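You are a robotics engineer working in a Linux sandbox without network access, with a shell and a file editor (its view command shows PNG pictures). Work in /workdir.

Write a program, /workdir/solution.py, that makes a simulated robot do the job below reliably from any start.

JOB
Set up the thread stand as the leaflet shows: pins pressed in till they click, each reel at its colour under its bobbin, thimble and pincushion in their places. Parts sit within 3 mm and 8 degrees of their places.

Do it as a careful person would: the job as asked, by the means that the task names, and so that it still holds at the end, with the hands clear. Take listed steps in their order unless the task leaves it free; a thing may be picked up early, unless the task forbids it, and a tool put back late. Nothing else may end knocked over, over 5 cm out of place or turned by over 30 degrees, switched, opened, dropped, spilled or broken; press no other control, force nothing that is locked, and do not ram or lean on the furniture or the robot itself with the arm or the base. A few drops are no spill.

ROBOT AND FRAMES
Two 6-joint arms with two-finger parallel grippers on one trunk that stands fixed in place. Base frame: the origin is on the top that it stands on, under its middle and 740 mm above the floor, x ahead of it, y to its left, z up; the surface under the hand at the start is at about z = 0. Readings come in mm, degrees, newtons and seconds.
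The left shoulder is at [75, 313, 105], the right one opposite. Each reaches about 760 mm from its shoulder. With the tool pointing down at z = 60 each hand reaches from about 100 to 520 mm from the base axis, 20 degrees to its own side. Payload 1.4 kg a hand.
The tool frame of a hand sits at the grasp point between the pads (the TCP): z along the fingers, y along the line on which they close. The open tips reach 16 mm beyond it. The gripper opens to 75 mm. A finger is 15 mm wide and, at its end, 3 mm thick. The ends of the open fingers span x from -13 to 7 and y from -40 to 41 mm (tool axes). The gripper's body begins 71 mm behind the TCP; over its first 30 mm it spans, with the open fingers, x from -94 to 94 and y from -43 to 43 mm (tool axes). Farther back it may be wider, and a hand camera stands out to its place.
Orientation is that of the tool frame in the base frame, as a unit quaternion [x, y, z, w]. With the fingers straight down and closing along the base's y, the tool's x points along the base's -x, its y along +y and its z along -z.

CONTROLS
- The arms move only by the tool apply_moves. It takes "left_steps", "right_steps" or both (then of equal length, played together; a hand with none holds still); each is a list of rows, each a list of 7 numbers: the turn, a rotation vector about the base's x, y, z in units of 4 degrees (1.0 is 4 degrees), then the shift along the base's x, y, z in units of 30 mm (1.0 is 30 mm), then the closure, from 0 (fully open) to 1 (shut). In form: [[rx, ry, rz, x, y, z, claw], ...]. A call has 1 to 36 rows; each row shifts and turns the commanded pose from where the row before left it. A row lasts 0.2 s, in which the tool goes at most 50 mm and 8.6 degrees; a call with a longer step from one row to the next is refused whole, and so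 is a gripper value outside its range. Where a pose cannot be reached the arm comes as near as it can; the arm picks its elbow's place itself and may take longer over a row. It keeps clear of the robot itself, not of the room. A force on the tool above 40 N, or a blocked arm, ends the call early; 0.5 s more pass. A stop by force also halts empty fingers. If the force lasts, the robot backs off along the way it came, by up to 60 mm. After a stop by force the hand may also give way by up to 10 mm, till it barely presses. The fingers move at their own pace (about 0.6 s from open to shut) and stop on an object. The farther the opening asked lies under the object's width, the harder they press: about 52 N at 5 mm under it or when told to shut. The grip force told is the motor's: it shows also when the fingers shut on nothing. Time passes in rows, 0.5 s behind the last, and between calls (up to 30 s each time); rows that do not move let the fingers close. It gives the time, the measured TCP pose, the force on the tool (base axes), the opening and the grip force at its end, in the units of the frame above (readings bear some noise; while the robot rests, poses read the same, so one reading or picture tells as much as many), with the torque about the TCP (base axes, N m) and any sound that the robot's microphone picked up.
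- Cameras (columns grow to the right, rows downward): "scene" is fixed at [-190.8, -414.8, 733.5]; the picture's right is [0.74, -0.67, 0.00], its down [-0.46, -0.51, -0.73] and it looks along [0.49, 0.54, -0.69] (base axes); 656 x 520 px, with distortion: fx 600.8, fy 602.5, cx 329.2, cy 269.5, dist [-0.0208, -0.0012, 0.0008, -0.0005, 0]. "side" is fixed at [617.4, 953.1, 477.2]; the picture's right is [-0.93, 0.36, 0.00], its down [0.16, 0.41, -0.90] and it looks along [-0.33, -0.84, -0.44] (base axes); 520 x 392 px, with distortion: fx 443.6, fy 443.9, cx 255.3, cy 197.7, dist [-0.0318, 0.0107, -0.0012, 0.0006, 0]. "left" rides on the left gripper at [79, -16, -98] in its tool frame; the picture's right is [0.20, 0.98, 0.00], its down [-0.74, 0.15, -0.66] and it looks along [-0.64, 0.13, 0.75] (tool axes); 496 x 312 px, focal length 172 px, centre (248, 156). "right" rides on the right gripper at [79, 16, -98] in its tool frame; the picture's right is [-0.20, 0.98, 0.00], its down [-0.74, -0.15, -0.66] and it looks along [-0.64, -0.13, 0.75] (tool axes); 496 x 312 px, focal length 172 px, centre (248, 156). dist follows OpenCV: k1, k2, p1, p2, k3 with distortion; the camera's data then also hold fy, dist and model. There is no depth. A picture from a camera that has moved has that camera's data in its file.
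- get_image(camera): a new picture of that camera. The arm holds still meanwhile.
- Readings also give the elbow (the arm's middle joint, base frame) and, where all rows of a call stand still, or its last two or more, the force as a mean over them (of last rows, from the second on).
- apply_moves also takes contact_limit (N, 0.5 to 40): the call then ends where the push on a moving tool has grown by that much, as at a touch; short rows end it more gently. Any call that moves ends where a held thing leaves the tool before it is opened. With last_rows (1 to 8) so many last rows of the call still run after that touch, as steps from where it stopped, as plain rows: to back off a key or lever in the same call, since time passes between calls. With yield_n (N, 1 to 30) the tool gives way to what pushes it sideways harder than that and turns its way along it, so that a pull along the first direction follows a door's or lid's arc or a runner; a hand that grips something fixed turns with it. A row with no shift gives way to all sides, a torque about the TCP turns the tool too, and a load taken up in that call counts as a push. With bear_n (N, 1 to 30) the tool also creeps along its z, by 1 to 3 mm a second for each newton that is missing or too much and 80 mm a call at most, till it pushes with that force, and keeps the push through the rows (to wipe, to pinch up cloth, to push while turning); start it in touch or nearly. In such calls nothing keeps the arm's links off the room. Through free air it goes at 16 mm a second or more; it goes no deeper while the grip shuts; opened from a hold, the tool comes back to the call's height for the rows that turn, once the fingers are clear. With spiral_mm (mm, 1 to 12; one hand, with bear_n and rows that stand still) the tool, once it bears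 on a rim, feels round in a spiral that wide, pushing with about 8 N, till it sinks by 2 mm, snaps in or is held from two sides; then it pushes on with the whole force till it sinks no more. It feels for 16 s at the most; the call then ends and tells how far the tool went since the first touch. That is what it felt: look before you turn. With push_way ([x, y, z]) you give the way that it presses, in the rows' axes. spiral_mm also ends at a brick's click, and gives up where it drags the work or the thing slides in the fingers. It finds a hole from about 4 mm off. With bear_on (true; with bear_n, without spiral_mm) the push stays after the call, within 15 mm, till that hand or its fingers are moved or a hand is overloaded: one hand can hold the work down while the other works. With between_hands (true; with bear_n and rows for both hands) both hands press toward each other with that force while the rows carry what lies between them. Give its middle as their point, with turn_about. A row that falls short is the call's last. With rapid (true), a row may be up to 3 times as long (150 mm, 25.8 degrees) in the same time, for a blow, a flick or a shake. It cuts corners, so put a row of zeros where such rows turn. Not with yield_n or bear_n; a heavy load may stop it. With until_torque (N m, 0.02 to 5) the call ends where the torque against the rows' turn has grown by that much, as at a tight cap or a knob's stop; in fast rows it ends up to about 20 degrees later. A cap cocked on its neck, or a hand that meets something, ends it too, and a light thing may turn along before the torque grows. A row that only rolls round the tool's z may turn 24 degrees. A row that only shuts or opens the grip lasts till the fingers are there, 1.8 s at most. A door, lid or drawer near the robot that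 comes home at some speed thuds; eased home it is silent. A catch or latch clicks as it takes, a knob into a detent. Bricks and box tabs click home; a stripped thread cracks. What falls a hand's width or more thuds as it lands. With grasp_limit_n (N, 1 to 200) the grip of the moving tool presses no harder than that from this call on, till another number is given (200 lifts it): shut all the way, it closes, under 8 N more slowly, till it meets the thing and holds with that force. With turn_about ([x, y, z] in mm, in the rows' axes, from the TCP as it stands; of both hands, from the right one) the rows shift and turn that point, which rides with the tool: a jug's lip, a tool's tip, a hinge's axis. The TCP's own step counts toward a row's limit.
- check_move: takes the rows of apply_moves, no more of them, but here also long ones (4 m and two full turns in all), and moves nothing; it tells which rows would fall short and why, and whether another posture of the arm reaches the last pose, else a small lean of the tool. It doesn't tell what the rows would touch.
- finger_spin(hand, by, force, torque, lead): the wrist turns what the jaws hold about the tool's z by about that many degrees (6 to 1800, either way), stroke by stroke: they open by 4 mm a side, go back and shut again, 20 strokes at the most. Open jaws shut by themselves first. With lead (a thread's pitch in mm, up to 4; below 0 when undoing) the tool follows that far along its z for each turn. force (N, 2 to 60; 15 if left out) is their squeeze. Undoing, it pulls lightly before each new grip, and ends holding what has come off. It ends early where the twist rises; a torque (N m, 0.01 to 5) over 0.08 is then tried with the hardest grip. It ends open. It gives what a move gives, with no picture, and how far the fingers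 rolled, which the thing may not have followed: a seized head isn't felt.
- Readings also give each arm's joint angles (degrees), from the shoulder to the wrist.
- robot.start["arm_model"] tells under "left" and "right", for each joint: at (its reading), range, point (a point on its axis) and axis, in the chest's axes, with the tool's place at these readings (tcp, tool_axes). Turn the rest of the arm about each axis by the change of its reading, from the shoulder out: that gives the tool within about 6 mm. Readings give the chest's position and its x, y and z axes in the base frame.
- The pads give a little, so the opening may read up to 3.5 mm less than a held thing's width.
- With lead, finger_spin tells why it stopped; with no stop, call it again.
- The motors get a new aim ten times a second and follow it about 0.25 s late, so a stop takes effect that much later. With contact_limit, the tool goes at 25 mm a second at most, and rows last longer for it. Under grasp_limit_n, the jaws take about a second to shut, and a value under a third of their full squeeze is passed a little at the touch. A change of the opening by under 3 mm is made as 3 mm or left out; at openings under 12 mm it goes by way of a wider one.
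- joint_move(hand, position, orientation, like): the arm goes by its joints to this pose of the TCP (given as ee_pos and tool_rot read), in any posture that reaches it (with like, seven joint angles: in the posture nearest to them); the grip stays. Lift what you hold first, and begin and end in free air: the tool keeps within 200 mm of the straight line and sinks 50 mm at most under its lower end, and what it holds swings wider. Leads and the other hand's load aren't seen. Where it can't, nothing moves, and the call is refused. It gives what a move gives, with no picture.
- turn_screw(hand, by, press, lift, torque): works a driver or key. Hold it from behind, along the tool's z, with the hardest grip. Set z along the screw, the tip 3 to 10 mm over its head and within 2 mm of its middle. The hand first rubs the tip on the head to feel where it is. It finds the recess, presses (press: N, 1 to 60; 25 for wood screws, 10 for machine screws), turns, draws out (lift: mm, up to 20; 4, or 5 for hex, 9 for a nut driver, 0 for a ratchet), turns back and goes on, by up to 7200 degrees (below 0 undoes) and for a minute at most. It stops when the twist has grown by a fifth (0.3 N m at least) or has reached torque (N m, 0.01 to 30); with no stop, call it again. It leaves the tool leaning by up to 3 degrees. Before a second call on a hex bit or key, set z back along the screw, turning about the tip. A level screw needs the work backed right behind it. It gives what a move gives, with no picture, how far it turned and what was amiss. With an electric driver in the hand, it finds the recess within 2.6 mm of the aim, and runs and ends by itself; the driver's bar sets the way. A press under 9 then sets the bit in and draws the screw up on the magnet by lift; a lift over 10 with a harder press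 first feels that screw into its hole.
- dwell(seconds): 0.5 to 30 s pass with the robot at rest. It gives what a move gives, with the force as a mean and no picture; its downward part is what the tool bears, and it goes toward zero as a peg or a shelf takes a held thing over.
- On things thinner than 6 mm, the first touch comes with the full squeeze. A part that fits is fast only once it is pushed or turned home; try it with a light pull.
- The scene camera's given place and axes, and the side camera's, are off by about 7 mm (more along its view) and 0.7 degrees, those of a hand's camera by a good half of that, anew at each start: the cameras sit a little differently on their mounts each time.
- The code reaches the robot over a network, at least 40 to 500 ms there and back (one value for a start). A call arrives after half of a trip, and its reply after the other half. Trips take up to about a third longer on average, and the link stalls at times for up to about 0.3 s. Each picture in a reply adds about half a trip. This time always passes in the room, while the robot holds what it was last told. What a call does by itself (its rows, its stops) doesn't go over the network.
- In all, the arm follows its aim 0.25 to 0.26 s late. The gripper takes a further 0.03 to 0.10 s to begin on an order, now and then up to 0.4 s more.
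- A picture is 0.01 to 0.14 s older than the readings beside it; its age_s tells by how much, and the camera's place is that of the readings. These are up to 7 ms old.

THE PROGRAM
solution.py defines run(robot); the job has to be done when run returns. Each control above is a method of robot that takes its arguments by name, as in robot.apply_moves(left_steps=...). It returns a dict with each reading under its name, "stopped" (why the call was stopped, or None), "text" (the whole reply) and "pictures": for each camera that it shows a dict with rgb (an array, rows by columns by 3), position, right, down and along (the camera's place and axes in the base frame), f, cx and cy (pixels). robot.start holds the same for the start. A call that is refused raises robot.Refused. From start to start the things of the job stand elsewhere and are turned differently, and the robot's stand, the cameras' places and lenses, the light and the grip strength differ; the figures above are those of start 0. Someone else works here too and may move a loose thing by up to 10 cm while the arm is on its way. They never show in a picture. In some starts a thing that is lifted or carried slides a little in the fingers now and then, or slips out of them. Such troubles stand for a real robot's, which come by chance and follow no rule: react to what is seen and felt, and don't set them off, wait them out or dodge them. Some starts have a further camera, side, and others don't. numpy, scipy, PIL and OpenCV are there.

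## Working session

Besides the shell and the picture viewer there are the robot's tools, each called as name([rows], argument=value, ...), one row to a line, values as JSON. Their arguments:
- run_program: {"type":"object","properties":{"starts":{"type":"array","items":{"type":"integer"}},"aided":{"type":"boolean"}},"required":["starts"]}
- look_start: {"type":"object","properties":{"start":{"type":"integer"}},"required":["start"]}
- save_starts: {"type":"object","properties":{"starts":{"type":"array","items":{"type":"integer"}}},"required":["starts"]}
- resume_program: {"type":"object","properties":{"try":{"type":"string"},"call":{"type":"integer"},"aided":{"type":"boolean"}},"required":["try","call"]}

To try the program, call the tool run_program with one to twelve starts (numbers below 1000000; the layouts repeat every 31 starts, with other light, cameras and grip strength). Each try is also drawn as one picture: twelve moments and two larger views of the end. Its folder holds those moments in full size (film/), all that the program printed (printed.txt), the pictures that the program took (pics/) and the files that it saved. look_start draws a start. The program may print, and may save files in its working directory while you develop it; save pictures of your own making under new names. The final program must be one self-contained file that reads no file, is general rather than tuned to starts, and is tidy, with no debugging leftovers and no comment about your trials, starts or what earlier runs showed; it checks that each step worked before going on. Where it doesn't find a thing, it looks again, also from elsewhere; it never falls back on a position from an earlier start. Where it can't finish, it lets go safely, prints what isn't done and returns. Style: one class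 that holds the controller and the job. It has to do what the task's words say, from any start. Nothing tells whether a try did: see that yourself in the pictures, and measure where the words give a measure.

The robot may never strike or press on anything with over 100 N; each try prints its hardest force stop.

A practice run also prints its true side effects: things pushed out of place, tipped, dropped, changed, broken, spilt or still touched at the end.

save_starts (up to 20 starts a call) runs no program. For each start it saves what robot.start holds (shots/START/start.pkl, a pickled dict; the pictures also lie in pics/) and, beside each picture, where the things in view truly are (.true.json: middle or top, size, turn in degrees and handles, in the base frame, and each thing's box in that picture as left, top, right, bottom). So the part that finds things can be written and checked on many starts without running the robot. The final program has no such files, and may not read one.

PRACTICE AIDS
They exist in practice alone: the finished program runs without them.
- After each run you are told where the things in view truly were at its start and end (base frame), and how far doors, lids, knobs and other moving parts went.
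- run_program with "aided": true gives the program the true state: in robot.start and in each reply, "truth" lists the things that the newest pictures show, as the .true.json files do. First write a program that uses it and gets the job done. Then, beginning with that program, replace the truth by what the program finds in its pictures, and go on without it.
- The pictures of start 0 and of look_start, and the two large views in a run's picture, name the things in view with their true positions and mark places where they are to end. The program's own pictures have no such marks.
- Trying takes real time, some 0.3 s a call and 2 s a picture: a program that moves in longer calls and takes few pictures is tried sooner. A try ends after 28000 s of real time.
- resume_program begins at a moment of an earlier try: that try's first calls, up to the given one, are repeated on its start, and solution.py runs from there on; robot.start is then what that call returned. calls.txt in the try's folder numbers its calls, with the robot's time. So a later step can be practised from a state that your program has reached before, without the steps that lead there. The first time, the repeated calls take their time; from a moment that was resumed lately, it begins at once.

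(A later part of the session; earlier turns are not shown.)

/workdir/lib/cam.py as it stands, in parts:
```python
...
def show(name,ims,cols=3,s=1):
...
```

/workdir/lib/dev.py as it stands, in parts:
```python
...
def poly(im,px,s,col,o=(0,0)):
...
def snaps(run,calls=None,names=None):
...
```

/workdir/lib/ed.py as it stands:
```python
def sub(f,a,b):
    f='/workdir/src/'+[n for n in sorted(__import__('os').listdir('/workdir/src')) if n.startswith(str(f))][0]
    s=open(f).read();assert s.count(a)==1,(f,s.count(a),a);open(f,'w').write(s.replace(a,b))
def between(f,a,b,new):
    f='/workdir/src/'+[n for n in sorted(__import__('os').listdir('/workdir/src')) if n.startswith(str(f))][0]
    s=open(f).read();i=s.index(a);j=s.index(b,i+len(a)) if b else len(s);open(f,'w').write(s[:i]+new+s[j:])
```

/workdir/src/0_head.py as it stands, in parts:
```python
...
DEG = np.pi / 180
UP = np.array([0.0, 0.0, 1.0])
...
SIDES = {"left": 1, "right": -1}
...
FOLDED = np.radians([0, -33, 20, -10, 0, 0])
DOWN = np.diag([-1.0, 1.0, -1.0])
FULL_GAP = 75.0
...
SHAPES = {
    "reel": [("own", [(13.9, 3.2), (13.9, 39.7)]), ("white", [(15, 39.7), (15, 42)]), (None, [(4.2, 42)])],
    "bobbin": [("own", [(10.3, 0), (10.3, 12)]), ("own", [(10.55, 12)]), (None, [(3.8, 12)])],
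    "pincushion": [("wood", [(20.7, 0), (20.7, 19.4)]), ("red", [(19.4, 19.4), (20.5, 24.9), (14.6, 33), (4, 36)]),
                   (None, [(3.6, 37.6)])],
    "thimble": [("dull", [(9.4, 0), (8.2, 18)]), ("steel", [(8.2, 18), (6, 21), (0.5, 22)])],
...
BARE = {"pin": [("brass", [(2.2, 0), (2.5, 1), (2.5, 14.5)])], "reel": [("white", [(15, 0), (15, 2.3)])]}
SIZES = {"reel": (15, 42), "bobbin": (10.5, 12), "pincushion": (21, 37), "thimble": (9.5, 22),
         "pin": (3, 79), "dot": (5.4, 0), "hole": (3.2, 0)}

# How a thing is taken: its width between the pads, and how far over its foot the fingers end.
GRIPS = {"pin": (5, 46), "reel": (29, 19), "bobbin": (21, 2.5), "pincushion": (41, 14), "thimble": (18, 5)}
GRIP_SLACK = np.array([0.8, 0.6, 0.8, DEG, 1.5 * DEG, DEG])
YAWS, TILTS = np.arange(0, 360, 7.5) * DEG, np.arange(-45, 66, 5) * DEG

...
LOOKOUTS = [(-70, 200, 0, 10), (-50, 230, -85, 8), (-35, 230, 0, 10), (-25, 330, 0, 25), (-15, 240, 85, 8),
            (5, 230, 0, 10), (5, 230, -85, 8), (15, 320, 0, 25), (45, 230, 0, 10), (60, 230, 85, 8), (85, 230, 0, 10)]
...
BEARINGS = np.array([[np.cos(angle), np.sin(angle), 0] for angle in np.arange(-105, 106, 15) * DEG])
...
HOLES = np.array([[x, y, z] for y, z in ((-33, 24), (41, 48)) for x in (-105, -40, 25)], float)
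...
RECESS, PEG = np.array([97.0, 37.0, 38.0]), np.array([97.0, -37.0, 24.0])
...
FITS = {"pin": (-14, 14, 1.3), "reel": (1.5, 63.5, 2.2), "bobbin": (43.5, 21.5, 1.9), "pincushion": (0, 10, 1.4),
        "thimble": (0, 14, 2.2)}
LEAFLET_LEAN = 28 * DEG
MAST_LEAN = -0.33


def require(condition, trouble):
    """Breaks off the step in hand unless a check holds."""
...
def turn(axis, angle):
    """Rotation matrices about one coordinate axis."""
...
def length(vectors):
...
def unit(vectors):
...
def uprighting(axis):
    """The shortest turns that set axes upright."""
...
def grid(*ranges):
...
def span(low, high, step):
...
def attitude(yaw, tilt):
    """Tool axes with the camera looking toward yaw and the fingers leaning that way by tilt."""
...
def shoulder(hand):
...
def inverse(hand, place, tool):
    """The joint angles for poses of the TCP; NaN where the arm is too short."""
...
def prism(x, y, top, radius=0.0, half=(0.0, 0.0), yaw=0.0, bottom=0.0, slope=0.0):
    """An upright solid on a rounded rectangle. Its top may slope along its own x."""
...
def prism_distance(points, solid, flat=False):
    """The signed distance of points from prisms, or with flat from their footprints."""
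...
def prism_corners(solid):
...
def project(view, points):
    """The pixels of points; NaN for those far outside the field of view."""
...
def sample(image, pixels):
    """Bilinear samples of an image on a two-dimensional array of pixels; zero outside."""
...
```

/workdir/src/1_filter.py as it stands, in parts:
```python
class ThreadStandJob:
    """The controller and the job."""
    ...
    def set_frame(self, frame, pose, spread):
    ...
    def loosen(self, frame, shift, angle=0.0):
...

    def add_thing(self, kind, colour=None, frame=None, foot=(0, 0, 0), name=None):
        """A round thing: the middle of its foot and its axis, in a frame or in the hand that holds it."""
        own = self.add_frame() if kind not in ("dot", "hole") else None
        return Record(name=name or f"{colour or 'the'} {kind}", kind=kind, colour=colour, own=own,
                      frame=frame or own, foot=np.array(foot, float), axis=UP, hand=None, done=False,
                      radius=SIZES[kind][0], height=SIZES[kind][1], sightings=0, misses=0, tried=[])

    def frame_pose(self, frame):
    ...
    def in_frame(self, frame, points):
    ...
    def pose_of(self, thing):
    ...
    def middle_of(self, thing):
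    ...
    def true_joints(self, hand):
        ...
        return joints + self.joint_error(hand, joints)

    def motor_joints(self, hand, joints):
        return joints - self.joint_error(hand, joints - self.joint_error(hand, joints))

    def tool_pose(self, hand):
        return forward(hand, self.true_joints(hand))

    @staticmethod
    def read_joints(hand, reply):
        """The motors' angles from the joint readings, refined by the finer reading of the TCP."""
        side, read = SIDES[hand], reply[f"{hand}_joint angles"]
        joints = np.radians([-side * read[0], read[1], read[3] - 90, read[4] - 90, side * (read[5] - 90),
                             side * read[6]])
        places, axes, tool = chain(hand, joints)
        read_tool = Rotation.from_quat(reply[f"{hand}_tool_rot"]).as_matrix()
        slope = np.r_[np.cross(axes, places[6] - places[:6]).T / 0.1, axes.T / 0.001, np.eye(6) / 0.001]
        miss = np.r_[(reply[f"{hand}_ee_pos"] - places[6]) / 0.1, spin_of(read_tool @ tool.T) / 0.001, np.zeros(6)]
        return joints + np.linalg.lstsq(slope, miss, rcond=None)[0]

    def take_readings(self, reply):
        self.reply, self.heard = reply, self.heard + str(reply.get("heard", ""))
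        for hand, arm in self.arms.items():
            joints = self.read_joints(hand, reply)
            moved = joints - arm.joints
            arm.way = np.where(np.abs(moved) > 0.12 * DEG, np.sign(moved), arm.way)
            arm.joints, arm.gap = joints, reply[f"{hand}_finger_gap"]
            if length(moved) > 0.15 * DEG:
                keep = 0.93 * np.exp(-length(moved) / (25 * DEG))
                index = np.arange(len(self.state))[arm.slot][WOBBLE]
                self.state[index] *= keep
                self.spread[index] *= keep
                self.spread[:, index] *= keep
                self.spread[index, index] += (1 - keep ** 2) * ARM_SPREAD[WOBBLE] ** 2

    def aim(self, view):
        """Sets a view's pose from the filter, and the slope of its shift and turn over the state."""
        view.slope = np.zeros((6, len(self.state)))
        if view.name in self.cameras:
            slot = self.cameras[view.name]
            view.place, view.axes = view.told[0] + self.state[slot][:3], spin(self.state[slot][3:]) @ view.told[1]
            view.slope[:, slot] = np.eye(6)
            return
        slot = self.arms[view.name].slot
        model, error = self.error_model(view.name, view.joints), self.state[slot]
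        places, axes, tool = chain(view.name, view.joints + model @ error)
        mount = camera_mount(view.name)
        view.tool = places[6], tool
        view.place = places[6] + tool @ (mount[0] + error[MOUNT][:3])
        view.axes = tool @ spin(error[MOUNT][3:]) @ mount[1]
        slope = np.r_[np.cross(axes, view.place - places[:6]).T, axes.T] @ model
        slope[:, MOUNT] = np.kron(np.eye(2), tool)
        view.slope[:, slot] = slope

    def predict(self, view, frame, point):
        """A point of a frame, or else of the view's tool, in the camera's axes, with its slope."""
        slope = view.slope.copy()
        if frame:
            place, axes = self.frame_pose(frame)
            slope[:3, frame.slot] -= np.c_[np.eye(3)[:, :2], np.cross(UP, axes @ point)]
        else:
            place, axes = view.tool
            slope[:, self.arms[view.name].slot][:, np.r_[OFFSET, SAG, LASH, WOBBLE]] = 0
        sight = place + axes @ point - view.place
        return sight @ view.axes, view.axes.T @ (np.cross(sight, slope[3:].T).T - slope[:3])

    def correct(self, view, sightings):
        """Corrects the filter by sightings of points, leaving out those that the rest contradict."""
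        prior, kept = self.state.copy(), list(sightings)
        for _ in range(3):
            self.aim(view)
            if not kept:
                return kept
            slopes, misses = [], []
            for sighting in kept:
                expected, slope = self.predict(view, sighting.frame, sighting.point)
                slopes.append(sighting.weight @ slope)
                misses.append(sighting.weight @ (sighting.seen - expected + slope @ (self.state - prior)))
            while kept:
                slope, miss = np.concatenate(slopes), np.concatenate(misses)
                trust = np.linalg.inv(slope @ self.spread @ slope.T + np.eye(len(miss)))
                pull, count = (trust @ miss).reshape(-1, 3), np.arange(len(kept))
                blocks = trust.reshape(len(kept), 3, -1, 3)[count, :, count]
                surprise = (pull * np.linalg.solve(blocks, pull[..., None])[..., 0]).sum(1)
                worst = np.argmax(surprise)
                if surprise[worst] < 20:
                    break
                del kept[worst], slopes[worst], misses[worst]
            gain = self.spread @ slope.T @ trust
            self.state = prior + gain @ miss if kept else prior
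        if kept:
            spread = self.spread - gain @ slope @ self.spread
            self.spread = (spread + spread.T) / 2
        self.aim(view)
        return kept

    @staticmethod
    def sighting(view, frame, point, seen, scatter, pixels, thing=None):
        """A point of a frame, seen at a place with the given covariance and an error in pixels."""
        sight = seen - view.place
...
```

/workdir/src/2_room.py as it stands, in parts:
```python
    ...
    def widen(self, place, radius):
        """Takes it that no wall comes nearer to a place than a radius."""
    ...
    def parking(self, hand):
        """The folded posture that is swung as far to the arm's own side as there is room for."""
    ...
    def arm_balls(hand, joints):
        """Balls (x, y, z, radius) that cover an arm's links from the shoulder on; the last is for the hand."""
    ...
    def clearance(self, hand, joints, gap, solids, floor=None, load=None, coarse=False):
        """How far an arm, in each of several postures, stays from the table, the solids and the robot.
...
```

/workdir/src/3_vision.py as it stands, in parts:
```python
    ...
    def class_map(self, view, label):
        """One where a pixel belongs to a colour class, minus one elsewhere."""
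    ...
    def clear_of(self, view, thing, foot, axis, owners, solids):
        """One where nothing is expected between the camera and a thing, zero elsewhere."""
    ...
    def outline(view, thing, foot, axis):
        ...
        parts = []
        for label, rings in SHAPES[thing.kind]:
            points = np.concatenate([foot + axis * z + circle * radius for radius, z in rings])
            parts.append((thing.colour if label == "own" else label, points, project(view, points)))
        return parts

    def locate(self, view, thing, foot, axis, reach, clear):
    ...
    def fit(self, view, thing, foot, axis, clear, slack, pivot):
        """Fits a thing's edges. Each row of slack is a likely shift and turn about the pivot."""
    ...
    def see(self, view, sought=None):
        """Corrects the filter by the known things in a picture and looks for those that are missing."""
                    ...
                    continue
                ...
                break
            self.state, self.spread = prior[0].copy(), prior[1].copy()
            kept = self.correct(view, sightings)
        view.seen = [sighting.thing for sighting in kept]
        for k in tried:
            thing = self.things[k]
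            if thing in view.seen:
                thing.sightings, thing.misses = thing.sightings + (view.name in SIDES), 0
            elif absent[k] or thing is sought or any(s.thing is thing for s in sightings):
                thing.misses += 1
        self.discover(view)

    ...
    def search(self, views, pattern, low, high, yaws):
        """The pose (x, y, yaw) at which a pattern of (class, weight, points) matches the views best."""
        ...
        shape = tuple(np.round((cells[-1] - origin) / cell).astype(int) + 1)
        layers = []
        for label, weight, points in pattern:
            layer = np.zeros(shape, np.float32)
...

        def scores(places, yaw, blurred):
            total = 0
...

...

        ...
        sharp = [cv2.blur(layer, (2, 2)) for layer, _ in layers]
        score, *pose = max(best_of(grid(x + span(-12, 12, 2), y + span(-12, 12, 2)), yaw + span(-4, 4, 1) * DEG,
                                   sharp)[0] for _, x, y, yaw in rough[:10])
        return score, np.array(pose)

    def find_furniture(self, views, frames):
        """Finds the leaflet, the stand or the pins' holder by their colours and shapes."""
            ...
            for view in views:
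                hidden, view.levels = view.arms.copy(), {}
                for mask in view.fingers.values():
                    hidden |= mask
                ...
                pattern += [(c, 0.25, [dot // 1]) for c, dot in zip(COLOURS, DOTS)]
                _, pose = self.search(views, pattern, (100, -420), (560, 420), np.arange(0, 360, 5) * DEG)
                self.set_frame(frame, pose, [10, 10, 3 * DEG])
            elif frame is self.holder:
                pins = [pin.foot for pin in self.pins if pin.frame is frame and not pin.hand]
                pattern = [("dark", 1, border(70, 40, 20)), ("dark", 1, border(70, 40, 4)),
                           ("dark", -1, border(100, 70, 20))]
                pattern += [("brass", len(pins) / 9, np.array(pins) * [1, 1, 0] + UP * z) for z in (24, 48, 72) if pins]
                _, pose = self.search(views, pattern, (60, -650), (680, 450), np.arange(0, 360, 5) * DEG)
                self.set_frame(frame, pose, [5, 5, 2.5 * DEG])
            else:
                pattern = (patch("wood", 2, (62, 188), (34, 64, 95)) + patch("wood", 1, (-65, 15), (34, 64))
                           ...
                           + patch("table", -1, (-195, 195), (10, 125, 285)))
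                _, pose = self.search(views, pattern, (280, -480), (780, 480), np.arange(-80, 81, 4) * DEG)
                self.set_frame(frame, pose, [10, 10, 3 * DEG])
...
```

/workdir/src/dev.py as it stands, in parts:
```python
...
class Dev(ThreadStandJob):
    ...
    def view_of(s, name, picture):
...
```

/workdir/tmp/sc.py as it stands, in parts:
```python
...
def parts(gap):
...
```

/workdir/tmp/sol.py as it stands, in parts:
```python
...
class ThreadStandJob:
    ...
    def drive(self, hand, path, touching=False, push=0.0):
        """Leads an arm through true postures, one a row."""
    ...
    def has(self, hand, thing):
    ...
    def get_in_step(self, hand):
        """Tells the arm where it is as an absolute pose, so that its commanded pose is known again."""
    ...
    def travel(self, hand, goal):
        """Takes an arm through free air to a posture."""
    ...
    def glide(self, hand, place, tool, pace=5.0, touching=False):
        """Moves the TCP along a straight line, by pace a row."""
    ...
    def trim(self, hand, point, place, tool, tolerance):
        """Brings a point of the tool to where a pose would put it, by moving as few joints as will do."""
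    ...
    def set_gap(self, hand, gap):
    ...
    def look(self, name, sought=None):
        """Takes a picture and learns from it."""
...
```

```bash
cd /workdir && cat > tmp/ed3.py <<'E'
from ed import *
# ---- head
sub(0,'''# How a thing is taken: its width between the pads, and how far over its foot the fingers end.
GRIPS = {"pin": (5, 46), "reel": (29, 19), "bobbin": (21, 2.5), "pincushion": (41, 14), "thimble": (18, 5)}''',
'''# How a thing is taken: its width between the pads, how far over its foot the fingers end when it stands,
# and how far from its foot they take it when it lies.
GRIPS = {"pin": (5, 46, 50), "reel": (29, 19, 27), "bobbin": (21, 2.5, 6), "pincushion": (41, 14, 14),
         "thimble": (18, 5, 10)}''')
sub(0,'np.arange(-45, 66, 5) * DEG','np.arange(-50, 66, 5) * DEG')
sub(0,'''MAST_LEAN = -0.33
''','''MAST_LEAN = -0.33
DETOUR = 60.0
''')
between(2,'''    @staticmethod
    def holds(thing):''',None,'''    @staticmethod
    def floor_under(thing, foot, axis):
        return foot[2] + min(axis[2] * thing.height, 0) - thing.radius * length(axis[:2])

    def holds(self, thing, foot, axis):
        """The ways to take a thing: the tool's axes by hold and yaw, and its foot and axis in the tool frame."""
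        if axis[2] > 0.7:
            tilts, height, below = TILTS, GRIPS[thing.kind][1], foot
            tools = attitude(YAWS, tilts[:, None])
        else:
            tilts, height = np.tile(TILTS, 2), max(thing.radius - 9, 1.6)
            below = (foot + axis * GRIPS[thing.kind][2]) * [1, 1, 0] + self.floor_under(thing, foot, axis) * UP
            tools = attitude(np.arctan2(axis[1], axis[0]) + np.repeat([0, np.pi], len(TILTS)), tilts)[:, None]
        up = tools[:, 0, 2]
        pad = np.c_[-3 + 6 * np.clip(tilts / (40 * DEG), -1, 1), np.zeros_like(tilts), np.full(len(tilts), 11)]
        lowest = np.minimum(up @ [7, 0, 16], up @ [-13, 0, 16])
        feet = pad - up * (height + (pad * up).sum(1) - lowest)[:, None] + (foot - below) @ tools[:, 0]
        return tools, feet, axis @ tools[:, 0]

    @staticmethod
    def foot_first(thing, foot, axis):
        """Of a held thing whose ends are alike, counts the end that points out of the fingers as its foot."""
        flip = (axis[..., 2:] > 0) & (thing.kind in ("reel", "bobbin"))
        return foot + flip * axis * thing.height, np.where(flip, -axis, axis)

    def stances(self, hand, thing, tools, feet, foot, floor, rise, gap):
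        """The cost of each hold and yaw for having a thing's foot at a place, and for lifting it off."""
        places = foot - (tools @ feet[:, None, :, None])[..., 0]
        low, high = inverse(hand, places, tools), inverse(hand, places + rise * UP, tools)
        leeway = np.minimum(self.leeway(hand, low), self.leeway(hand, high))
        good, cost = leeway > 2.5 * DEG, np.full(leeway.shape, np.inf)
        if good.any():
            beneath = [part for part in self.parts if part.done and length((self.pose_of(part)[0] - foot)[:2]) < 5]
            owners, solids = self.solids([thing, *beneath])
            clear = np.minimum(self.clearance(hand, low[good], gap, solids, floor),
                               self.clearance(hand, high[good], gap, solids, floor))
            if min(length(foot[:2]), length((foot - shoulder(hand))[:2])) < 260:
                body = solids[[owner is None for owner in owners]]
                for joints in (low[good], high[good]):
                    room = self.clearance(hand, self.motor_joints(hand, joints), gap, body, -100)
                    clear = np.minimum(clear, room - 3)
            cost[good] = (np.where(clear > 1.5, np.maximum(10 - clear, 0) ** 2 / 6, np.inf)
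                          + np.maximum(7 - leeway[good] / DEG, 0) ** 2 / 12
                          + (low[good, 4] / (45 * DEG)) ** 2 + (low[good, 5] / (110 * DEG)) ** 2
                          + (np.maximum(-low[good, 2] - 30 * DEG, 0) / (25 * DEG)) ** 2)
        for used, tool, place in thing.tried:
            if used == hand and length(place - foot) < 15:
                cost += 8 * np.exp(-((tools - tool) ** 2).sum((-1, -2)) / 0.3)
        return cost

    def seatings(self, hand, thing, feet, ups, seat):
        """The costs and tool axes, by hold and yaw, for seating a thing with a direction of the tool upward."""
        tools, foot = turn(2, YAWS) @ (uprighting(ups @ DOWN) @ DOWN)[:, None], self.in_frame(seat.frame, seat.point)
        return self.stances(hand, thing, tools, feet, foot, foot[2] if seat.entry else 0, seat.rise,
                            GRIPS[thing.kind][0] + 12), tools

    def plan(self, thing, foot, axis, seat):
        """The best hand, tool axes and hold for taking a thing to a seat, if need be by way of the table."""
        (tools, feet, axes), options = self.holds(thing, foot, axis), []
        held_feet, held_axes = self.foot_first(thing, feet, axes)
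        awkward = ((np.arctan2(-held_axes[:, 0], -held_axes[:, 2]) - 10 * DEG) / (25 * DEG)) ** 2
        for hand in SIDES:
            take = self.stances(hand, thing, tools, feet, foot, self.floor_under(thing, foot, axis),
                                self.lift(thing, axis), GRIPS[thing.kind][0] + 16)
            usable = np.flatnonzero(np.isfinite(take).any(1))
            if len(usable):
                give = self.seatings(hand, thing, held_feet[usable], held_axes[usable], seat)[0].min(1)
                detour = np.inf if thing.kind == "pin" and axis[2] > 0.7 else DETOUR
                cost = take[usable] + (np.minimum(give, detour) + np.minimum(awkward[usable], 20))[:, None]
                i, j = np.unravel_index(cost.argmin(), cost.shape)
                options.append(Record(cost=cost[i, j], hand=hand, tool=tools[usable[i], j], hold=feet[usable[i]]))
        return min(options, key=lambda option: option.cost, default=Record(cost=np.inf))

    @staticmethod
    def lift(thing, axis):
        """How far over its grip the hand stays while it travels."""
        return max(thing.height + 12, 52) - GRIPS[thing.kind][1] if axis[2] > 0.7 else 45

    def free_spots(self, hand, goal):
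        """Clear places on the table in easy reach of a hand, well apart, those near a goal first."""
        spots, chosen = grid(span(130, 430, 25), span(-420, 420, 25), [0]), []
        room = prism_distance(spots[:, None], self.solids()[1], flat=True).min(1)
        room = np.minimum(room, (self.bounds - spots @ BEARINGS.T).min(1) - 100)
        cost = (length(spots - goal) + 2 * np.abs(length(spots - shoulder(hand)) - 300) - 4 * np.minimum(room, 90))
        for spot in spots[room > 40][np.argsort(cost[room > 40])]:
            if len(chosen) < 10 and all(length(spot - other) > 70 for other in chosen):
                chosen.append(spot)
        return chosen
''')
# ---- vision
sub(3,'''        for label, rings in SHAPES[thing.kind]:
''','''        for label, rings in BARE.get(thing.kind, []) * bool(axis[2] < 0.7 or thing.kind == "pin" and thing.hand) \\
                + SHAPES[thing.kind]:
''')
sub(3,'''project(view, points)))
        return parts
''','''project(view, points)))
        return parts[::1 if axis @ (view.place - foot) > thing.height / 2 else -1]
''')
sub(3,'''            self.state, self.spread = prior[0].copy(), prior[1].copy()
            kept = self.correct(view, sightings)
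''','''            self.state, self.spread = prior[0].copy(), prior[1].copy()
            kept = self.correct(view, sightings)
            marks = [s for s in kept if s.frame is self.stand]
            if 0 < len(marks) < 3 and self.spread_of(self.stand, prior[1]) > 12:
                self.state, self.spread = prior[0].copy(), prior[1].copy()
                kept = self.correct(view, [s for s in kept if s.frame is not self.stand])
''')
sub(1,'''    def add_thing(''','''    @staticmethod
    def spread_of(frame, spread):
        return np.sqrt(np.diag(spread)[frame.slot][:2].max())

    def add_thing(''')
between(3,'''        layers = []
        for label, weight, points in pattern:''','''        def scores(''','''        layers = [(np.zeros(shape, np.float32), np.array(points, float)[:, :2]) for _, _, points in pattern]
        for view in views:
            levels = {z: project(view, np.c_[cells, np.full(len(cells), z)]) for z in {p[0][2] for _, _, p in pattern}}
            for (layer, _), (label, weight, points) in zip(layers, pattern):
                votes = self.class_map(view, label) * view.clear
                if label not in ("wood", "dark", "table"):
                    votes = cv2.dilate(np.maximum(votes, 0), np.ones((3, 3)))
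                layer += sample(votes, levels[points[0][2]].reshape(*shape, 2)) * weight / len(points)

''')
sub(3,'''        score, *pose = max(''','''        _, *pose = max(''')
sub(3,'return score, np.array(pose)','return np.array(pose)')
sub(3,'''                hidden, view.levels = view.arms.copy(), {}
''','''                self.aim(view)
                hidden = view.arms.copy()
''')
sub(3,'''                _, pose = self.search(views, pattern, (100, -420), (560, 420), np.arange(0, 360, 5) * DEG)
                self.set_frame(frame, pose, [10, 10, 3 * DEG])''','''                pose = self.search(views, pattern, (100, -420), (560, 420), np.arange(0, 360, 5) * DEG)
                self.set_frame(frame, pose, [20, 20, 4 * DEG])''')
sub(3,'''                _, pose = self.search(views, pattern, (60, -650), (680, 450), np.arange(0, 360, 5) * DEG)
                self.set_frame(frame, pose, [5, 5, 2.5 * DEG])''','''                pose = self.search(views, pattern, (60, -650), (680, 450), np.arange(0, 360, 5) * DEG)
                spread = 4 if any(view.name in SIDES for view in views) else 20
                self.set_frame(frame, pose, [spread, spread, 2.5 * DEG])''')
sub(3,'''                _, pose = self.search(views, pattern, (280,''','''                pose = self.search(views, pattern, (280,''')
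sub(3,'''                self.set_frame(frame, pose, [10, 10, 3 * DEG])

    def calibrate''','''                self.set_frame(frame, pose, [10, 10, 3 * DEG])
            self.widen(self.frame_pose(frame)[0], 200)

    def calibrate''')
sub(3,'''                thing.sightings, thing.misses = thing.sightings + (view.name in SIDES), 0
''','''                thing.sightings, thing.misses = thing.sightings + (view.name in SIDES), 0
                if thing.sightings:
                    self.widen(self.middle_of(thing), 200)
''')
E
PYTHONPATH=lib python tmp/ed3.py
cat > src/5_job.py <<'E'

    # ---------------------------------------------------------------- finding everything

    def park(self, hand):
        if np.abs(self.true_joints(hand) - self.parking(hand)).max() > 6 * DEG:
            self.travel(hand, self.parking(hand))

    def fixed_views(self):
        return [self.view_of(name, self.robot.get_image(camera=name)["pictures"][name]) for name in self.cameras]

    def survey(self):
        """Finds the furniture with the fixed cameras, then looks around with both hands."""
        views = [self.view_of(name, self.robot.start["pictures"][name]) for name in self.cameras]
        for hand in SIDES:
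            self.get_in_step(hand)
            self.look(hand)
            start = self.true_joints(hand)
            self.drive(hand, np.linspace(start, start - [0, 22 * DEG, 0, 0, 0, 0], 9)[1:])
            self.travel(hand, FOLDED)
        views += self.fixed_views()
        for hand, side in SIDES.items():
            self.travel(hand, FOLDED - [20 * side * DEG, 0, 0, 0, 0, 0])
        views += self.fixed_views()
        self.find_furniture(views, [self.stand, self.leaflet, self.holder])
        for view in views:
            self.see(view)
        views += self.look_around()
        if sum(dot.sightings > 0 for dot in self.dots) < 4:
            self.find_furniture(views, [self.stand])
            views = self.look_around()
        self.find_furniture(views, [self.leaflet, self.holder])

    def look_around(self, sought=None):
        """Looks over the table with both hands and the fixed cameras, or until a sought thing is seen."""
        views = []
        for hand in SIDES:
            self.park(hand)
        for hand in SIDES:
            views += [self.look(name) for name in self.cameras]
            for lookout in LOOKOUTS:
                if any(sought in view.seen for view in views):
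                    return views
                views += self.look_from(hand, *lookout)
            self.park(hand)
        return views + [self.look(name) for name in self.cameras]

    def look_from(self, hand, bearing, out, yaw, tilt):
        """Looks from high over the table, if the hand can get there."""
        arm, bearing, yaw = self.arms[hand], bearing * SIDES[hand] * DEG, yaw * SIDES[hand] * DEG
        if not arm.load:
            arm.opening = FULL_GAP
        for height in (185, 170, 155):
            place = shoulder(hand) + [out * np.cos(bearing), out * np.sin(bearing), height]
            joints = inverse(hand, place, attitude(bearing + yaw, tilt * DEG))
            if self.leeway(hand, joints) > 2 * DEG:
                if self.clearance(hand, joints[None], arm.opening, self.solids()[1], None, arm.load) > 20:
                    if not self.attempt(self.travel, hand, joints):
                        return [self.look(hand)]
                break
        return []

    def find_again(self, frame):
        """Finds the stand or the holder after it has been moved."""
        self.loosen(frame, 40, 10 * DEG)
        self.find_furniture(self.look_around(), [frame])
        for thing in self.things:
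            if thing.frame is frame:
                thing.misses = 0
        for name in self.cameras:
            self.look(name)

    # ---------------------------------------------------------------- taking

    def see_load(self, view, thing):
        """Measures how the held thing sits in the fingers, also after it has slid in them.

        A pin looks alike all along its length, so how far it has slid is left to the touch.
        """
        (place, tool), grip = view.tool, thing.grip
        foot, axis, slack = place + tool @ grip.foot, tool @ grip.axis, np.diag(grip.slack) @ np.kron(np.eye(2), tool.T)
        clear = self.clear_of(view, thing, foot, axis, *self.solids())
        best = self.fit(view, thing, foot, axis, clear, slack, place) or Record(support=0)
        if best.support < 0.6 and thing.kind != "pin":
            fits = [self.fit(view, thing, foot - slide * UP, axis, clear, 2 * slack, place) for slide in span(-6, 18, 3)]
            slid = max(filter(None, fits), key=lambda fit: fit.support, default=best)
            if slid.support > max(best.support + 0.2, 0.55):
                self.note("slid", thing.foot, thing.axis, (slid.foot - place) @ tool, slid.axis @ tool, best.support, slid.support)
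                best, grip.foot, grip.axis = slid, (slid.foot - place) @ tool, slid.axis @ tool
        self.note("load", best.support and best.amounts, best.support)
        if best.support > 0.45:
            thing.foot, thing.axis = (best.foot - place) @ tool, best.axis @ tool

    def take(self, thing, plan):
        """Picks a thing up. Returns without it if it is elsewhere than was planned for."""
        hand, tool, arm, planned = plan.hand, plan.tool, self.arms[plan.hand], self.pose_of(thing)
        lift, sightings = self.lift(thing, planned[1]), thing.sightings

        def above(rise):
            return self.pose_of(thing)[0] - tool @ plan.hold + rise * UP

        self.park(next(name for name in SIDES if name != hand))
        thing.tried.append((hand, tool, planned[0]))
        arm.opening = GRIPS[thing.kind][0] + 16
        self.travel(hand, inverse(hand, above(lift), tool))
        self.look(hand, thing)
        foot, axis = self.pose_of(thing)
        if not thing.misses and (length(foot - planned[0]) > 6 or length(axis - planned[1]) > 8 * DEG):
            thing.tried.pop()
            return
        require(thing.misses < 2, "it is not where it was seen")
        for rise in (min(lift - 6, thing.height + 6 - GRIPS[thing.kind][1] * axis[2]), 0, 0, 0):
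            self.glide(hand, above(rise), tool)
            self.trim(hand, plan.hold, above(rise), tool, 1.2)
            self.look(hand, thing if rise else None)
            off = above(rise) - self.tool_pose(hand)[0]
            self.note("take", rise, thing.misses, off)
            require(not rise or not thing.misses or thing.sightings > sightings and thing.kind in ("pin", "thimble"),
                    "it is not where it was seen")
            require(length(off) < 6, "it has been moved")
            if rise == 0 and length(off) < 1.6:
                break
        self.set_gap(hand, 0)
        self.note("shut", arm.gap)
        require(abs(arm.gap + 1 - GRIPS[thing.kind][0]) < 2.5, "the fingers missed it")
        (foot, axis), (place, tool) = self.pose_of(thing), self.tool_pose(hand)
        thing.hand, thing.done, thing.misses, arm.load = hand, False, 0, thing
        thing.foot, thing.axis = self.foot_first(thing, (foot - place) @ tool * [1, 0, 1], unit(axis @ tool * [1, 0, 1]))
        thing.grip = Record(foot=thing.foot, axis=thing.axis, up=tool[2], slack=GRIP_SLACK * (1 if axis[2] > 0.7 else 2))
        self.glide(hand, place + lift * UP, tool, 4)
        self.look(hand)
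        thing.tried.pop()

    # ---------------------------------------------------------------- placing

    def offset(self, thing, seat):
        """Where a thing's foot is, counted from its seat."""
        return self.pose_of(thing)[0] - self.in_frame(seat.frame, seat.point)

    def stance_at(self, thing, seat):
        """The best tool axes with which the held thing goes onto a seat, or None."""
        up = thing.axis if seat.upright else thing.grip.up
        cost, tools = self.seatings(thing.hand, thing, thing.foot[None], up[None], seat)
        self.note("stance", cost.min(), tools[0, cost.argmin()][:, 0], tools[0, cost.argmin()][:, 2])
        return tools[0, cost.argmin()] if np.isfinite(cost).any() else None

    def carry(self, thing, seat, tool):
        """Takes the held thing to over a seat."""
        foot = self.in_frame(seat.frame, seat.point)
        thing.tried.append((thing.hand, tool, foot))
        self.park(next(name for name in SIDES if name != thing.hand))
        self.travel(thing.hand, inverse(thing.hand, foot + seat.rise * UP - tool @ thing.foot, tool))
        return self.look(thing.hand)

    def move_foot(self, thing, seat, offset, tool, touching=False):
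        """Brings the held thing's foot to an offset from its seat."""
        tool = uprighting(tool @ thing.axis) @ tool if seat.upright else tool
        place = self.in_frame(seat.frame, seat.point) + offset - tool @ thing.foot
        self.glide(thing.hand, place, tool, 2.5 if length(offset - self.offset(thing, seat)) < 20 else 5, touching)
        if not touching:
            self.trim(thing.hand, thing.foot, place, tool, 0.35 * seat.play + 0.2)
        return self.offset(thing, seat)

    def press(self, hand, force):
        self.drive(hand, [self.true_joints(hand)] * 6, True, force * np.array([0.25, 0.5, 0.75, 1, 1, 1]))

    def press_home(self, thing, seat):
        """Presses a pin harder and harder as long as it sinks. Tells whether it has clicked."""
        self.heard = ""
        for force in (16, 22, 28):
            before = self.offset(thing, seat)[2]
            self.press(thing.hand, force)
            after = self.offset(thing, seat)[2]
            self.note("press", force, self.offset(thing, seat), self.reply[f"{thing.hand}_ft_force"], self.heard)
            if "snap" in self.heard or after > max(seat.entry - 7, before - 4):
                break
        self.drive(thing.hand, [self.true_joints(thing.hand)] * 4, True, force * np.array([0.5, 0.2, 0, 0]))
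        return "snap" in self.heard

    def enter(self, thing, seat, tool):
        """Dabs for the seat's opening, each time where it is likeliest to be, and pushes the thing home."""
        hand, spots = thing.hand, grid(span(-6, 6, 0.4), span(-6, 6, 0.4), [0])
        chance = np.exp(-0.5 * (length(spots) / 1.0) ** 2) + 0.03 * np.exp(-0.5 * (length(spots) / 3) ** 2)

        def finds(places):
            return 0.92 / (1 + (length(places[..., None, :] - spots) / seat.play) ** 6)

        for _ in range(12):
            aim = spots[np.argmax(finds(spots) @ chance)]
            for _ in range(3):
                self.move_foot(thing, seat, aim + (seat.entry + 4) * UP, tool)
                view = self.look(hand)
                off = self.offset(thing, seat)
                self.note("hover", aim, off, self.pose_of(thing)[1] / DEG, [t.name for t in view.seen if t.frame is seat.frame].__len__())
                if length((off - aim)[:2]) < 0.5 * seat.play + 0.3 or off[2] > seat.entry + 6:
                    break
            touch = self.move_foot(thing, seat, aim + (seat.entry - 6.5) * UP, tool, True)
            self.note("dab", touch, self.reply[f"{hand}_ft_force"])
            if thing.kind == "pin":
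                if self.press_home(thing, seat):
                    return
            elif touch[2] < seat.entry - 3:
                down = self.move_foot(thing, seat, touch * [1, 1, 0] - 0.5 * UP, tool, True)
                self.note("down", down, self.reply[f"{hand}_ft_force"])
                if down[2] < max(4, seat.entry - 9):
                    return
            if touch[2] > seat.entry + 2.5:
                thing.grip.foot = thing.grip.foot - thing.grip.axis * (touch[2] - seat.entry)
                thing.foot = thing.foot - thing.axis * (touch[2] - seat.entry)
            else:
                chance *= 1 - finds(touch * [1, 1, 0])
            self.move_foot(thing, seat, self.offset(thing, seat) * [1, 1, 0] + (seat.entry + 5) * UP, tool, True)
        require(False, "it does not go in")

    def put(self, thing, seat, tool):
        """Seats the held thing on the stand and lets go of it."""
        self.loosen(self.stand, 0.3, 0.1 * DEG)
        view = self.carry(thing, seat, tool)
        if not any(mark.frame is self.stand for mark in view.seen) and sum(dot.misses > 0 for dot in self.dots) > 1:
            self.find_again(self.stand)
            return
        self.enter(thing, seat, tool)
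        self.note("seated", self.offset(thing, seat), self.tool_pose(thing.hand)[1][:, 0], self.state[self.stand.slot][2] / DEG)
        thing.frame, thing.foot, thing.axis, thing.done, thing.tried = seat.frame, seat.point, UP, True, []
        self.let_go(thing, seat.rise)

    def set_aside(self, thing, goal):
        """Sets the held thing down on a clear spot, upright if it can, from where it can go on to its goal."""
        options = []
        for upright in (True, False)[thing.kind == "pin":]:
            axis = UP if upright else self.tool_pose(thing.hand)[1] @ thing.axis
            height = 0 if upright else -self.floor_under(thing, np.zeros(3), uprighting(thing.grip.up) @ thing.axis)
            for spot in self.free_spots(thing.hand, self.in_frame(goal.frame, goal.point)):
                place, axes = self.frame_pose(self.stand)
                seat = Record(frame=self.stand, point=(spot + height * UP - place) @ axes, entry=0, rise=40,
                              upright=upright)
                tool = self.stance_at(thing, seat)
                if tool is not None:
                    options.append((self.plan(thing, spot + height * UP, tool @ thing.axis, goal).cost, seat, tool))
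                    if options[-1][0] < 12:
                        break
            if options:
                break
        require(options, "there is no room to set it down")
        _, seat, tool = min(options, key=lambda option: option[0])
        self.carry(thing, seat, tool)
        self.move_foot(thing, seat, -1.5 * UP, tool, True)
        foot, axis = self.pose_of(thing)
        self.leave_loose(thing, foot, UP if seat.upright else axis, 3)
        self.let_go(thing, seat.rise)

    def leave_loose(self, thing, foot, axis, spread):
        """Notes that a thing rests on the table by itself."""
        middle = foot + axis * thing.height / 2
        self.set_frame(thing.own, [middle[0], middle[1], 0], [spread, spread, DEG])
        thing.frame, thing.axis, thing.done, thing.misses = thing.own, axis, False, 0
        thing.foot = foot - middle * [1, 1, 0] - self.floor_under(thing, foot, axis) * UP

    def let_go(self, thing, rise):
        """Opens the fingers and raises them clear."""
        hand, arm = thing.hand, self.arms[thing.hand]
        thing.hand, arm.load, thing.misses = None, None, 0
        self.set_gap(hand, arm.gap + 13)
        place, tool = self.tool_pose(hand)
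        self.glide(hand, place + rise * UP, tool, 6)
        self.note("placed", thing.name, thing in self.look(hand, thing).seen, thing.misses)
E
cat > src/6_work.py <<'E'

    # ---------------------------------------------------------------- the job

    def seat_at(self, kind, surface):
        height, entry, play = FITS[kind]
        return Record(frame=self.stand, point=surface + height * UP, entry=entry, play=play, upright=True,
                      rise=max(entry + 16, SIZES[kind][1] + 9 - GRIPS[kind][1]))

    def attempt(self, step, *arguments):
        """Runs a step. If it breaks off, brings the hands into a safe state and gives the trouble."""
        try:
            return step(*arguments)
        except (RuntimeError, self.robot.Refused) as trouble:
            self.note("TROUBLE", str(trouble)[:200], self.reply["stopped"], self.heard)
            self.loosen(self.stand, 2, 0.5 * DEG)
            for hand in SIDES:
                try:
                    self.recover(hand)
                except (RuntimeError, self.robot.Refused) as more:
                    self.note("MORE", str(more)[:200])
            return str(trouble)

    def recover(self, hand):
        """Takes stock of what a hand holds and raises it clear."""
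        arm = self.arms[hand]
        self.get_in_step(hand)
        if arm.load and not self.has(hand, arm.load):
            thing, arm.load = arm.load, None
            thing.hand, thing.frame, thing.own.known, thing.tried = None, thing.own, False, []
            self.take_readings(self.robot.dwell(seconds=3))
        if not arm.load and arm.opening == 0:
            self.set_gap(hand, arm.gap + 16)
        place, tool = self.tool_pose(hand)
        places = place + span(0, 90, 10)[:, None] * UP
        joints = inverse(hand, places, tool)
        count = max(np.cumprod(self.leeway(hand, joints) > 0).sum(), 1)
        clear = self.clearance(hand, joints[:count], arm.gap, self.solids()[1], None, arm.load)
        best = np.argmax(np.minimum(clear, 14).round())
        if best:
            self.glide(hand, places[best], tool, touching=True)

    def fetch(self, choices, seat):
        """Picks up whichever of some things is handiest, by a hold that suits the seat."""
        if any(thing.frame is self.holder and thing.misses > 1 for thing in choices):
            self.find_again(self.holder)
        choices = [thing for thing in choices if thing.frame.known and thing.misses < 2] or choices[:1]
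        if not choices[0].frame.known or choices[0].misses > 1:
            self.look_around(choices[0])
            require(choices[0].frame.known, "it is not to be seen")
        plans = []
        for thing in choices:
            plans.append(self.plan(thing, *self.pose_of(thing), seat))
            if plans[-1].cost < 1:
                break
        plan, thing = min(zip(plans, choices), key=lambda pair: pair[0].cost)
        require(np.isfinite(plan.cost), "no hand can take it")
        self.note("plan", thing.name, plan.cost, plan.hand, plan.tool[:, 2], *self.pose_of(thing))
        self.take(thing, plan)

    def install(self, choices, seat):
        """Brings one of some things to a seat, or a step nearer to it."""
        if not any(thing.hand for thing in choices):
            self.fetch(choices, seat)
        for thing in choices:
            if thing.hand:
                tool = self.stance_at(thing, seat)
                if tool is None:
                    self.set_aside(thing, seat)
                else:
                    self.put(thing, seat, tool)

    def work(self):
        self.survey()
        steps = [(self.pins, self.seat_at("pin", hole)) for hole in HOLES]
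        steps += [([thing], self.seat_at(thing.kind, hole))
                  for things in (self.reels, self.bobbins) for thing, hole in zip(things, HOLES)]
        steps += [([self.cushion], self.seat_at("pincushion", RECESS)), ([self.thimble], self.seat_at("thimble", PEG))]
        for things, seat in steps:
            choices, trouble = [thing for thing in things if not thing.done], None
            for _ in range(5):
                trouble = self.attempt(self.install, choices, seat)
                if any(thing.done for thing in choices):
                    break
            else:
                print(f"Not done: {choices[0].name}: {trouble}")
                if any(thing.hand for thing in choices) or choices[0].kind == "pin":
                    return
        for hand in SIDES:
            self.park(hand)

    def note(self, *words):
        pass


def run(robot):
    ThreadStandJob(robot).work()
E
cat > tmp/t5.py <<'E'
import sys;sys.path[:0]=['/workdir/lib']
from dev import *
def load(i):
    old=pickle.load(open(f'/workdir/tmp/world{i}.pkl','rb'));s=pickle.load(open(f'/workdir/shots/{i}/start.pkl','rb'))
    J=ThreadStandJob(Record(start=s));J.state=old['state']
    for k in ('stand','holder','leaflet'): getattr(J,k).known=True;J.widen(J.frame_pose(getattr(J,k))[0],200)
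    for t,o in zip(J.parts,old['parts']): t.own.known=o.own.known
    for t in J.things:
        if t.frame.known: J.widen(J.middle_of(t),200)
    return J
if __name__=='__main__':
  for i in map(int,sys.argv[1:]):
    J=load(i);out='%d %d '%tuple(J.parking(h)[0]/DEG for h in SIDES);t0=time.time()
    jobs=[(t,J.seat_at(t.kind,h)) for T in (J.pins,J.reels,J.bobbins) for t,h in zip(T,HOLES)]+[(J.cushion,J.seat_at('pincushion',RECESS)),(J.thimble,J.seat_at('thimble',PEG))]
    for n,(t,seat) in enumerate(jobs):
        if n%6==0: out+=' |'
        if not t.frame.known: out+=' ?'
        else:
            p=J.plan(t,*J.pose_of(t),seat)
            out+=' X' if p.cost==np.inf else ' %s%d'%(p.hand[0],round(np.degrees(np.arctan2(-p.tool[2,0],-p.tool[2,2]))))+('~' if p.cost>=DETOUR else '!' if p.cost>10 else '')
        t.frame,t.foot,t.done=J.stand,seat.point,True
    print(i,out,'%d'%(time.time()-t0),flush=True)
E
(python tmp/t5.py $(seq 0 15) > tmp/o1 2>&1 & sleep 1; python tmp/t5.py $(seq 16 30) > tmp/o2 2>&1; wait); cat tmp/o1 tmp/o2
```

```text
0 75 0  | l15 l15 l20 l20 l25 r30 | l10 l10 l5 l10 l10 l10 | X l10 l10 l10 l10 l10 | l10 l-5 30
1 75 0  | r10 r10 r15 r15 r20 r30 | l10 l10 l10 l10 l10 l10 | l10 r10 l10 r15 l10 l10 | l5 l10 28
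2 75 0  | r10 r10 r10 r20 r15 r15 | l10 l10 l10 l10 l10 l10 | r-5 r10 l10 l10 l10 l15 | l10 l0 31
3 75 0  | l10 l20 r25 l15 l25 r30 | l10 l10 l10 l10 l10 l10 | l15 l45 l10 l10 l10 l10 | l5 l-25 27
4 75 0  | r10 r15 r20 l20 r30 r35 | l10 l10 l10 l15 l10 l10 | r10 r15 l10 r30 l10 l10 | l10 l10 28
5 59 0  | l10 l10 l10 l10 l10 l10 | l40 l30 l50 l10 l25 l40 | X X r40 l10 l10 l10 | l10 l10 29
6 45 -14  | r10 r10 r10 r20 r10 r10 | l10 l5 l10 l10 l10 l15 | r15 r10 l25 r20 r-25 r10 | l10 l5 30
7 75 0  | l15 l20 r20 r20 r15 r10 | l20 l5 l5 l15 l10 l10 | l20 r25 l10 l10 l-10 r15 | l10 l10 23
8 75 -14  | r10 r10 r10 r15 r15 r25 | l10 l10 l20 l10 l10 l10 | l10 r10 l10 l10 r-30 l10 | l10 l10 24
9 14 -75  | r10 r10 r10 r10 r10 r10 | r10 l10 l10 r10 r15 l15 | r10 r10 X r10 r5 r10 | l0 r-5 25
10 14 -75  | r10 r10 r10 r10 r10 r10 | l10 r10 l30 l10 l15 l25 | r10 r10 r-5 r10 r5 r10 | r10 r15 24
11 75 0  | l10 l10 l15 l10 l15 l20 | l10 l10 l10 l15 l10 l10 | l10 l20 l10 l10 l-25 l10 | l10 l10 22
12 29 -45  | r10 r10 r10 r10 r10 r10 | l15 l10 l10 r20 l10 l10 | r-30 r10 l10 r10 r10 r10 | l10 r10 28
13 75 0  | r10 r15 r25 r10 r15 r20 | l10 l10 l10 X l10 l10 | l10 r-10 l10 l10 l-10 l10 | l5 l10 33
14 59 -14  | r10 r10 r10 r15 r15 r25 | l10 l10 l10 l10 l10 l10 | r10 r10 r10 l10 l5 l10 | l5 X 34
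15 29 -45  | r10 r10 r10 r10 r10 r10 | l15 l10 l10 l10 l10 l10 | r-25 r10 r10 r10 r10 l10 | l10 l10 23
16 75 -29  | r20 r10 r10 r15 r10 r10 | l20 l10 l10 r20 l20 l-15 | r20 r10 r5 r15 r10 l15 | l-30! l10 21
17 0 -75  | r10 r10 r10 r10 r10 r10 | r35 r10 l25 r10 r10 r10 | r10 r10 X r10 r10 r10 | l10 r10 27
18 75 0  | l10 l15 r20 l15 l25 l30 | l5 l10 l10 l10~ l10 l10 | l10 l10 l10 l15 l10 l10 | l10 l-10 25
19 75 0  | l15 l15 l20 l20 l25 r25 | l10 l10 l20 l10 l10 l10 | l15 l30 l10 l10 l10 l10 | l10 l10 31
20 75 0  | l10 l10 l10 l15 l10 l10 | l5 l5 l10 l10 l10 l10 | ? l10 X l10 l10 l20 | l10 X 32
21 75 0  | r10 l10 l20 r10 r15 r25 | l10 l10 l10 l10 l10 l10 | l20 r20 l10 r10 l10 l10 | l5 l-30 35
22 75 0  | l10 l10 l15 l10 l15 l20 | l15 l5 l5 l10 l10 l10 | r35 l30 l10 l10 l0 l15 | l10 l10 29
23 0 -75  | r10 r10 r10 r10 r10 r10 | r10 l25 l20 r10 r10 r40 | r10 r10 r10 r5 r0 r10 | r10 r5 25
24 75 0  | l10 l10 l15 l10 l15 l20 | l20 l10 l15 l10 l10 l10 | l10 l10 l10 l10 l10 l-5 | l10 l10 24
25 75 0  | l15 l25 l35 l25 r25 r25 | l10 l10 l10 l10 l10 l10 | l15 r40 l10 l10 l10 l10 | l10 X 21
26 0 -75  | r10 r10 r10 r10 r10 r10 | r25 r10 l25 r10 r10 r20 | r10 r10 r10 r10 r10 r20 | r5 r10 27
27 75 0  | l10 l15 l20 l20 l25 l30 | l20 l10 l25 l15 l10 l10 | l45 l10 l10 l10 l45 l10 | l10 l0 25
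28 75 0  | r40 r30 r20 l40 l30 l20 | l10 l10 l10 l10 l10 l10 | l5 l30 l10 l10 l10 l10 | l10 r45 30
29 14 -75  | r15 r25 r30 r25 r30 r35 | r10 r10 l-10~ r10 r15 r10 | r15 r45 r10 r10 r10 r10 | r10 r-5 28
30 75 -14  | r25 r15 r10 l35 r30 r25 | l10 l10 l10 l10 l10 l15 | l10 r15 r10 l10 l15 l10 | l-25 l10 27
```

```bash
cd /workdir && cat > tmp/t7.py <<'E'
from t5 import *
for i,k in [(0,12),(5,12),(5,13),(9,14),(13,9),(14,19),(17,14),(20,14),(20,19),(25,19),(16,18)]:
    J=load(i);t=J.parts[k]
    jobs=[(t,J.seat_at(t.kind,h)) for T in (J.pins,J.reels,J.bobbins) for t,h in zip(T,HOLES)]+[(J.cushion,J.seat_at('pincushion',RECESS)),(J.thimble,J.seat_at('thimble',PEG))]
    for u,seat in jobs[:k]: u.frame,u.foot,u.done=J.stand,seat.point,True
    foot,axis=J.pose_of(t);tools,feet,axes=J.holds(t,foot,axis);print(i,t.name,foot)
    ow,so=J.solids([t]);gap=GRIPS[t.kind][0]+16
    for h in SIDES:
        pl=foot-(tools@feet[:,None,:,None])[...,0];lo,hi=inverse(h,pl,tools),inverse(h,pl+J.lift(t,axis)*UP,tools)
        lw=np.minimum(J.leeway(h,lo),J.leeway(h,hi));g=lw>2.5*DEG
        if not g.any(): print('   ',h,'unreach');continue
        res=[]
        for mode in range(4):
            b=J.bounds.copy();pk=J.parking
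            if mode>=1: J.bounds=b+500;J.parking=(lambda x,P={x:pk(x) for x in SIDES}:P[x])
            if mode>=2: J.parking=lambda x:FOLDED+[SIDES[x]*75*DEG,0,0,0,0,0]
            s=so if mode<3 else so[[o is None for o in ow]]
            if mode==1: J.bounds=b;P={x:pk(x) for x in SIDES};J.parking=lambda x:P[x];J.bounds=b+500
            c=np.minimum(J.clearance(h,lo[g],gap,s,0),J.clearance(h,hi[g],gap,s,0));j=c.argmax();res.append('%.1f(t%d y%d)'%(c[j],TILTS[np.argwhere(g)[j][0]]/DEG,YAWS[np.argwhere(g)[j][1]]/DEG))
            J.bounds=b;J.__dict__.pop('parking',None)
        print('   ',h,g.sum(),*res)
E
cd tmp && python t7.py
```

```text
0 red bobbin [ 24. -76.   0.]
    left 558 1.7(t-10 y330) 1.7(t-10 y330) -0.8(t-35 y0) -0.8(t-35 y0)
    right 644 -0.4(t-35 y217) 3.2(t45 y127) 3.2(t45 y127) 3.2(t45 y127)
5 red bobbin [-94.  15.   0.]
    left 599 4.7(t45 y330) 4.7(t45 y330) 4.7(t45 y330) 4.7(t45 y330)
    right 586 -1.4(t-14 y239) -1.4(t-14 y239) -1.4(t-14 y239) -1.4(t-14 y239)
5 yellow bobbin [ 28. -73.   0.]
    left 562 2.1(t-5 y255) 2.1(t-5 y255) -1.9(t-14 y345) -1.9(t-14 y345)
    right 644 -1.6(t-29 y330) 3.2(t45 y127) 3.2(t45 y127) 3.2(t45 y127)
9 green bobbin [ 111. -232.    0.]
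    left 189 -2.8(t-40 y22) -2.8(t-40 y22) -2.8(t-40 y22) 3.8(t45 y217)
    right 497 0.5(t-29 y22) 0.5(t-29 y22) 0.5(t-29 y22) 0.9(t-35 y22)
13 blue reel [146. 271.   0.]
    left 523 1.6(t-45 y37) 1.6(t-45 y37) 1.6(t-45 y37) 6.4(t-40 y337)
    right 110 1.5(t55 y105) 1.5(t55 y105) 1.5(t55 y105) 13.7(t-40 y322)
14 the thimble [144. 271.   0.]
    left 528 4.3(t-35 y14) 4.3(t-35 y14) 4.3(t-35 y14) 4.3(t-35 y14)
    right 113 -9.5(t50 y75) -9.5(t50 y75) -7.3(t50 y75) 3.0(t45 y135)
17 green bobbin [ 108. -365.    0.]
    left 33 -37.7(t65 y232) -37.7(t65 y232) -37.7(t65 y232) -37.7(t65 y232)
    right 482 -2.3(t-35 y277) -2.3(t-35 y277) -2.3(t-35 y277) -2.3(t-35 y277)
20 green bobbin [-16.  72.   0.]
    left 631 5.6(t45 y285) 5.6(t45 y285) 5.6(t45 y285) 5.6(t45 y285)
    right 559 -8.4(t10 y67) -8.4(t10 y67) -8.4(t10 y67) -8.4(t10 y67)
20 the thimble [121. 365.   0.]
    left 523 4.4(t-35 y82) 4.4(t-35 y82) 4.4(t-35 y82) 4.4(t-35 y82)
    right 32 -29.6(t59 y119) -29.6(t59 y119) -29.6(t59 y119) -29.6(t59 y119)
25 the thimble [127. 255.   0.]
    left 490 -8.7(t-29 y22) -8.7(t-29 y22) -8.7(t-29 y22) -1.3(t-40 y345)
    right 140 -1.0(t50 y127) -1.0(t50 y127) -1.0(t50 y127) 1.4(t45 y142)
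16 the pincushion [160. 289.   0.]
    left 571 11.3(t-35 y22) 11.3(t-35 y22) 11.3(t-35 y22) 11.3(t-35 y22)
    right 89 6.8(t50 y127) 6.8(t50 y127) 6.8(t50 y127) 6.8(t50 y127)
```

```bash
cd /workdir && cat > tmp/base.py <<'E'
import sys;sys.path[:0]=['/workdir/lib']
from dev import *
C=[]
for run in sys.argv[1:]:
  for J,name,pic in snaps(run,range(20,80)):
    v=J.view_of(name,pic)
    for h in list(SIDES)+['mast']:
        c=shoulder(h)+[0,0,80] if h!='mast' else np.array([0,0,60.])
        p=project(v,c);d=(c-v.place)@v.axes[:,2];s=v.focal[0]/d
        if not np.isfinite(p).all() or not (np.abs(p-v.size/2)<v.size/2-70*s).all() or s<.55: continue
        if h=='mast': so=[prism(0,0,58,55),prism(0,0,100,38)];B=[]
        else: so=[prism(*c[:2],150,48)];B=J.arm_balls(h,J.true_joints(h))[:2]
        o=(p-130*s).astype(int);k=300/(260*s)
        im=cv2.warpAffine(pic['rgb'],np.c_[np.eye(2)*k,-o*k],(300,300),flags=cv2.INTER_CUBIC);im=(255*(im/255)**.55).astype(np.uint8)
        for x in so: poly(im,project(v,prism_corners(x)),k,(0,200,255),o)
        for b in B: poly(im,project(v,b[:3]+b[3]*unit(np.random.randn(400,3))),k,(255,0,0),o)
        cv2.putText(im,f'{run[-2:]} {J.n} {name} {h}',(2,14),0,.45,(255,255,0));C.append((h=='mast',name in SIDES,s,run,name,h,im))
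seen=set();ims=[]
for c in sorted(C,key=lambda c:-c[2]):
    if c[3:6] not in seen: seen.add(c[3:6]);ims.append(c[-1])
show('a',ims[:15],5)
E
python tmp/base.py 014_start1 014_start9 014_start2 014_start3 014_start6
```

```text
(no output)
```

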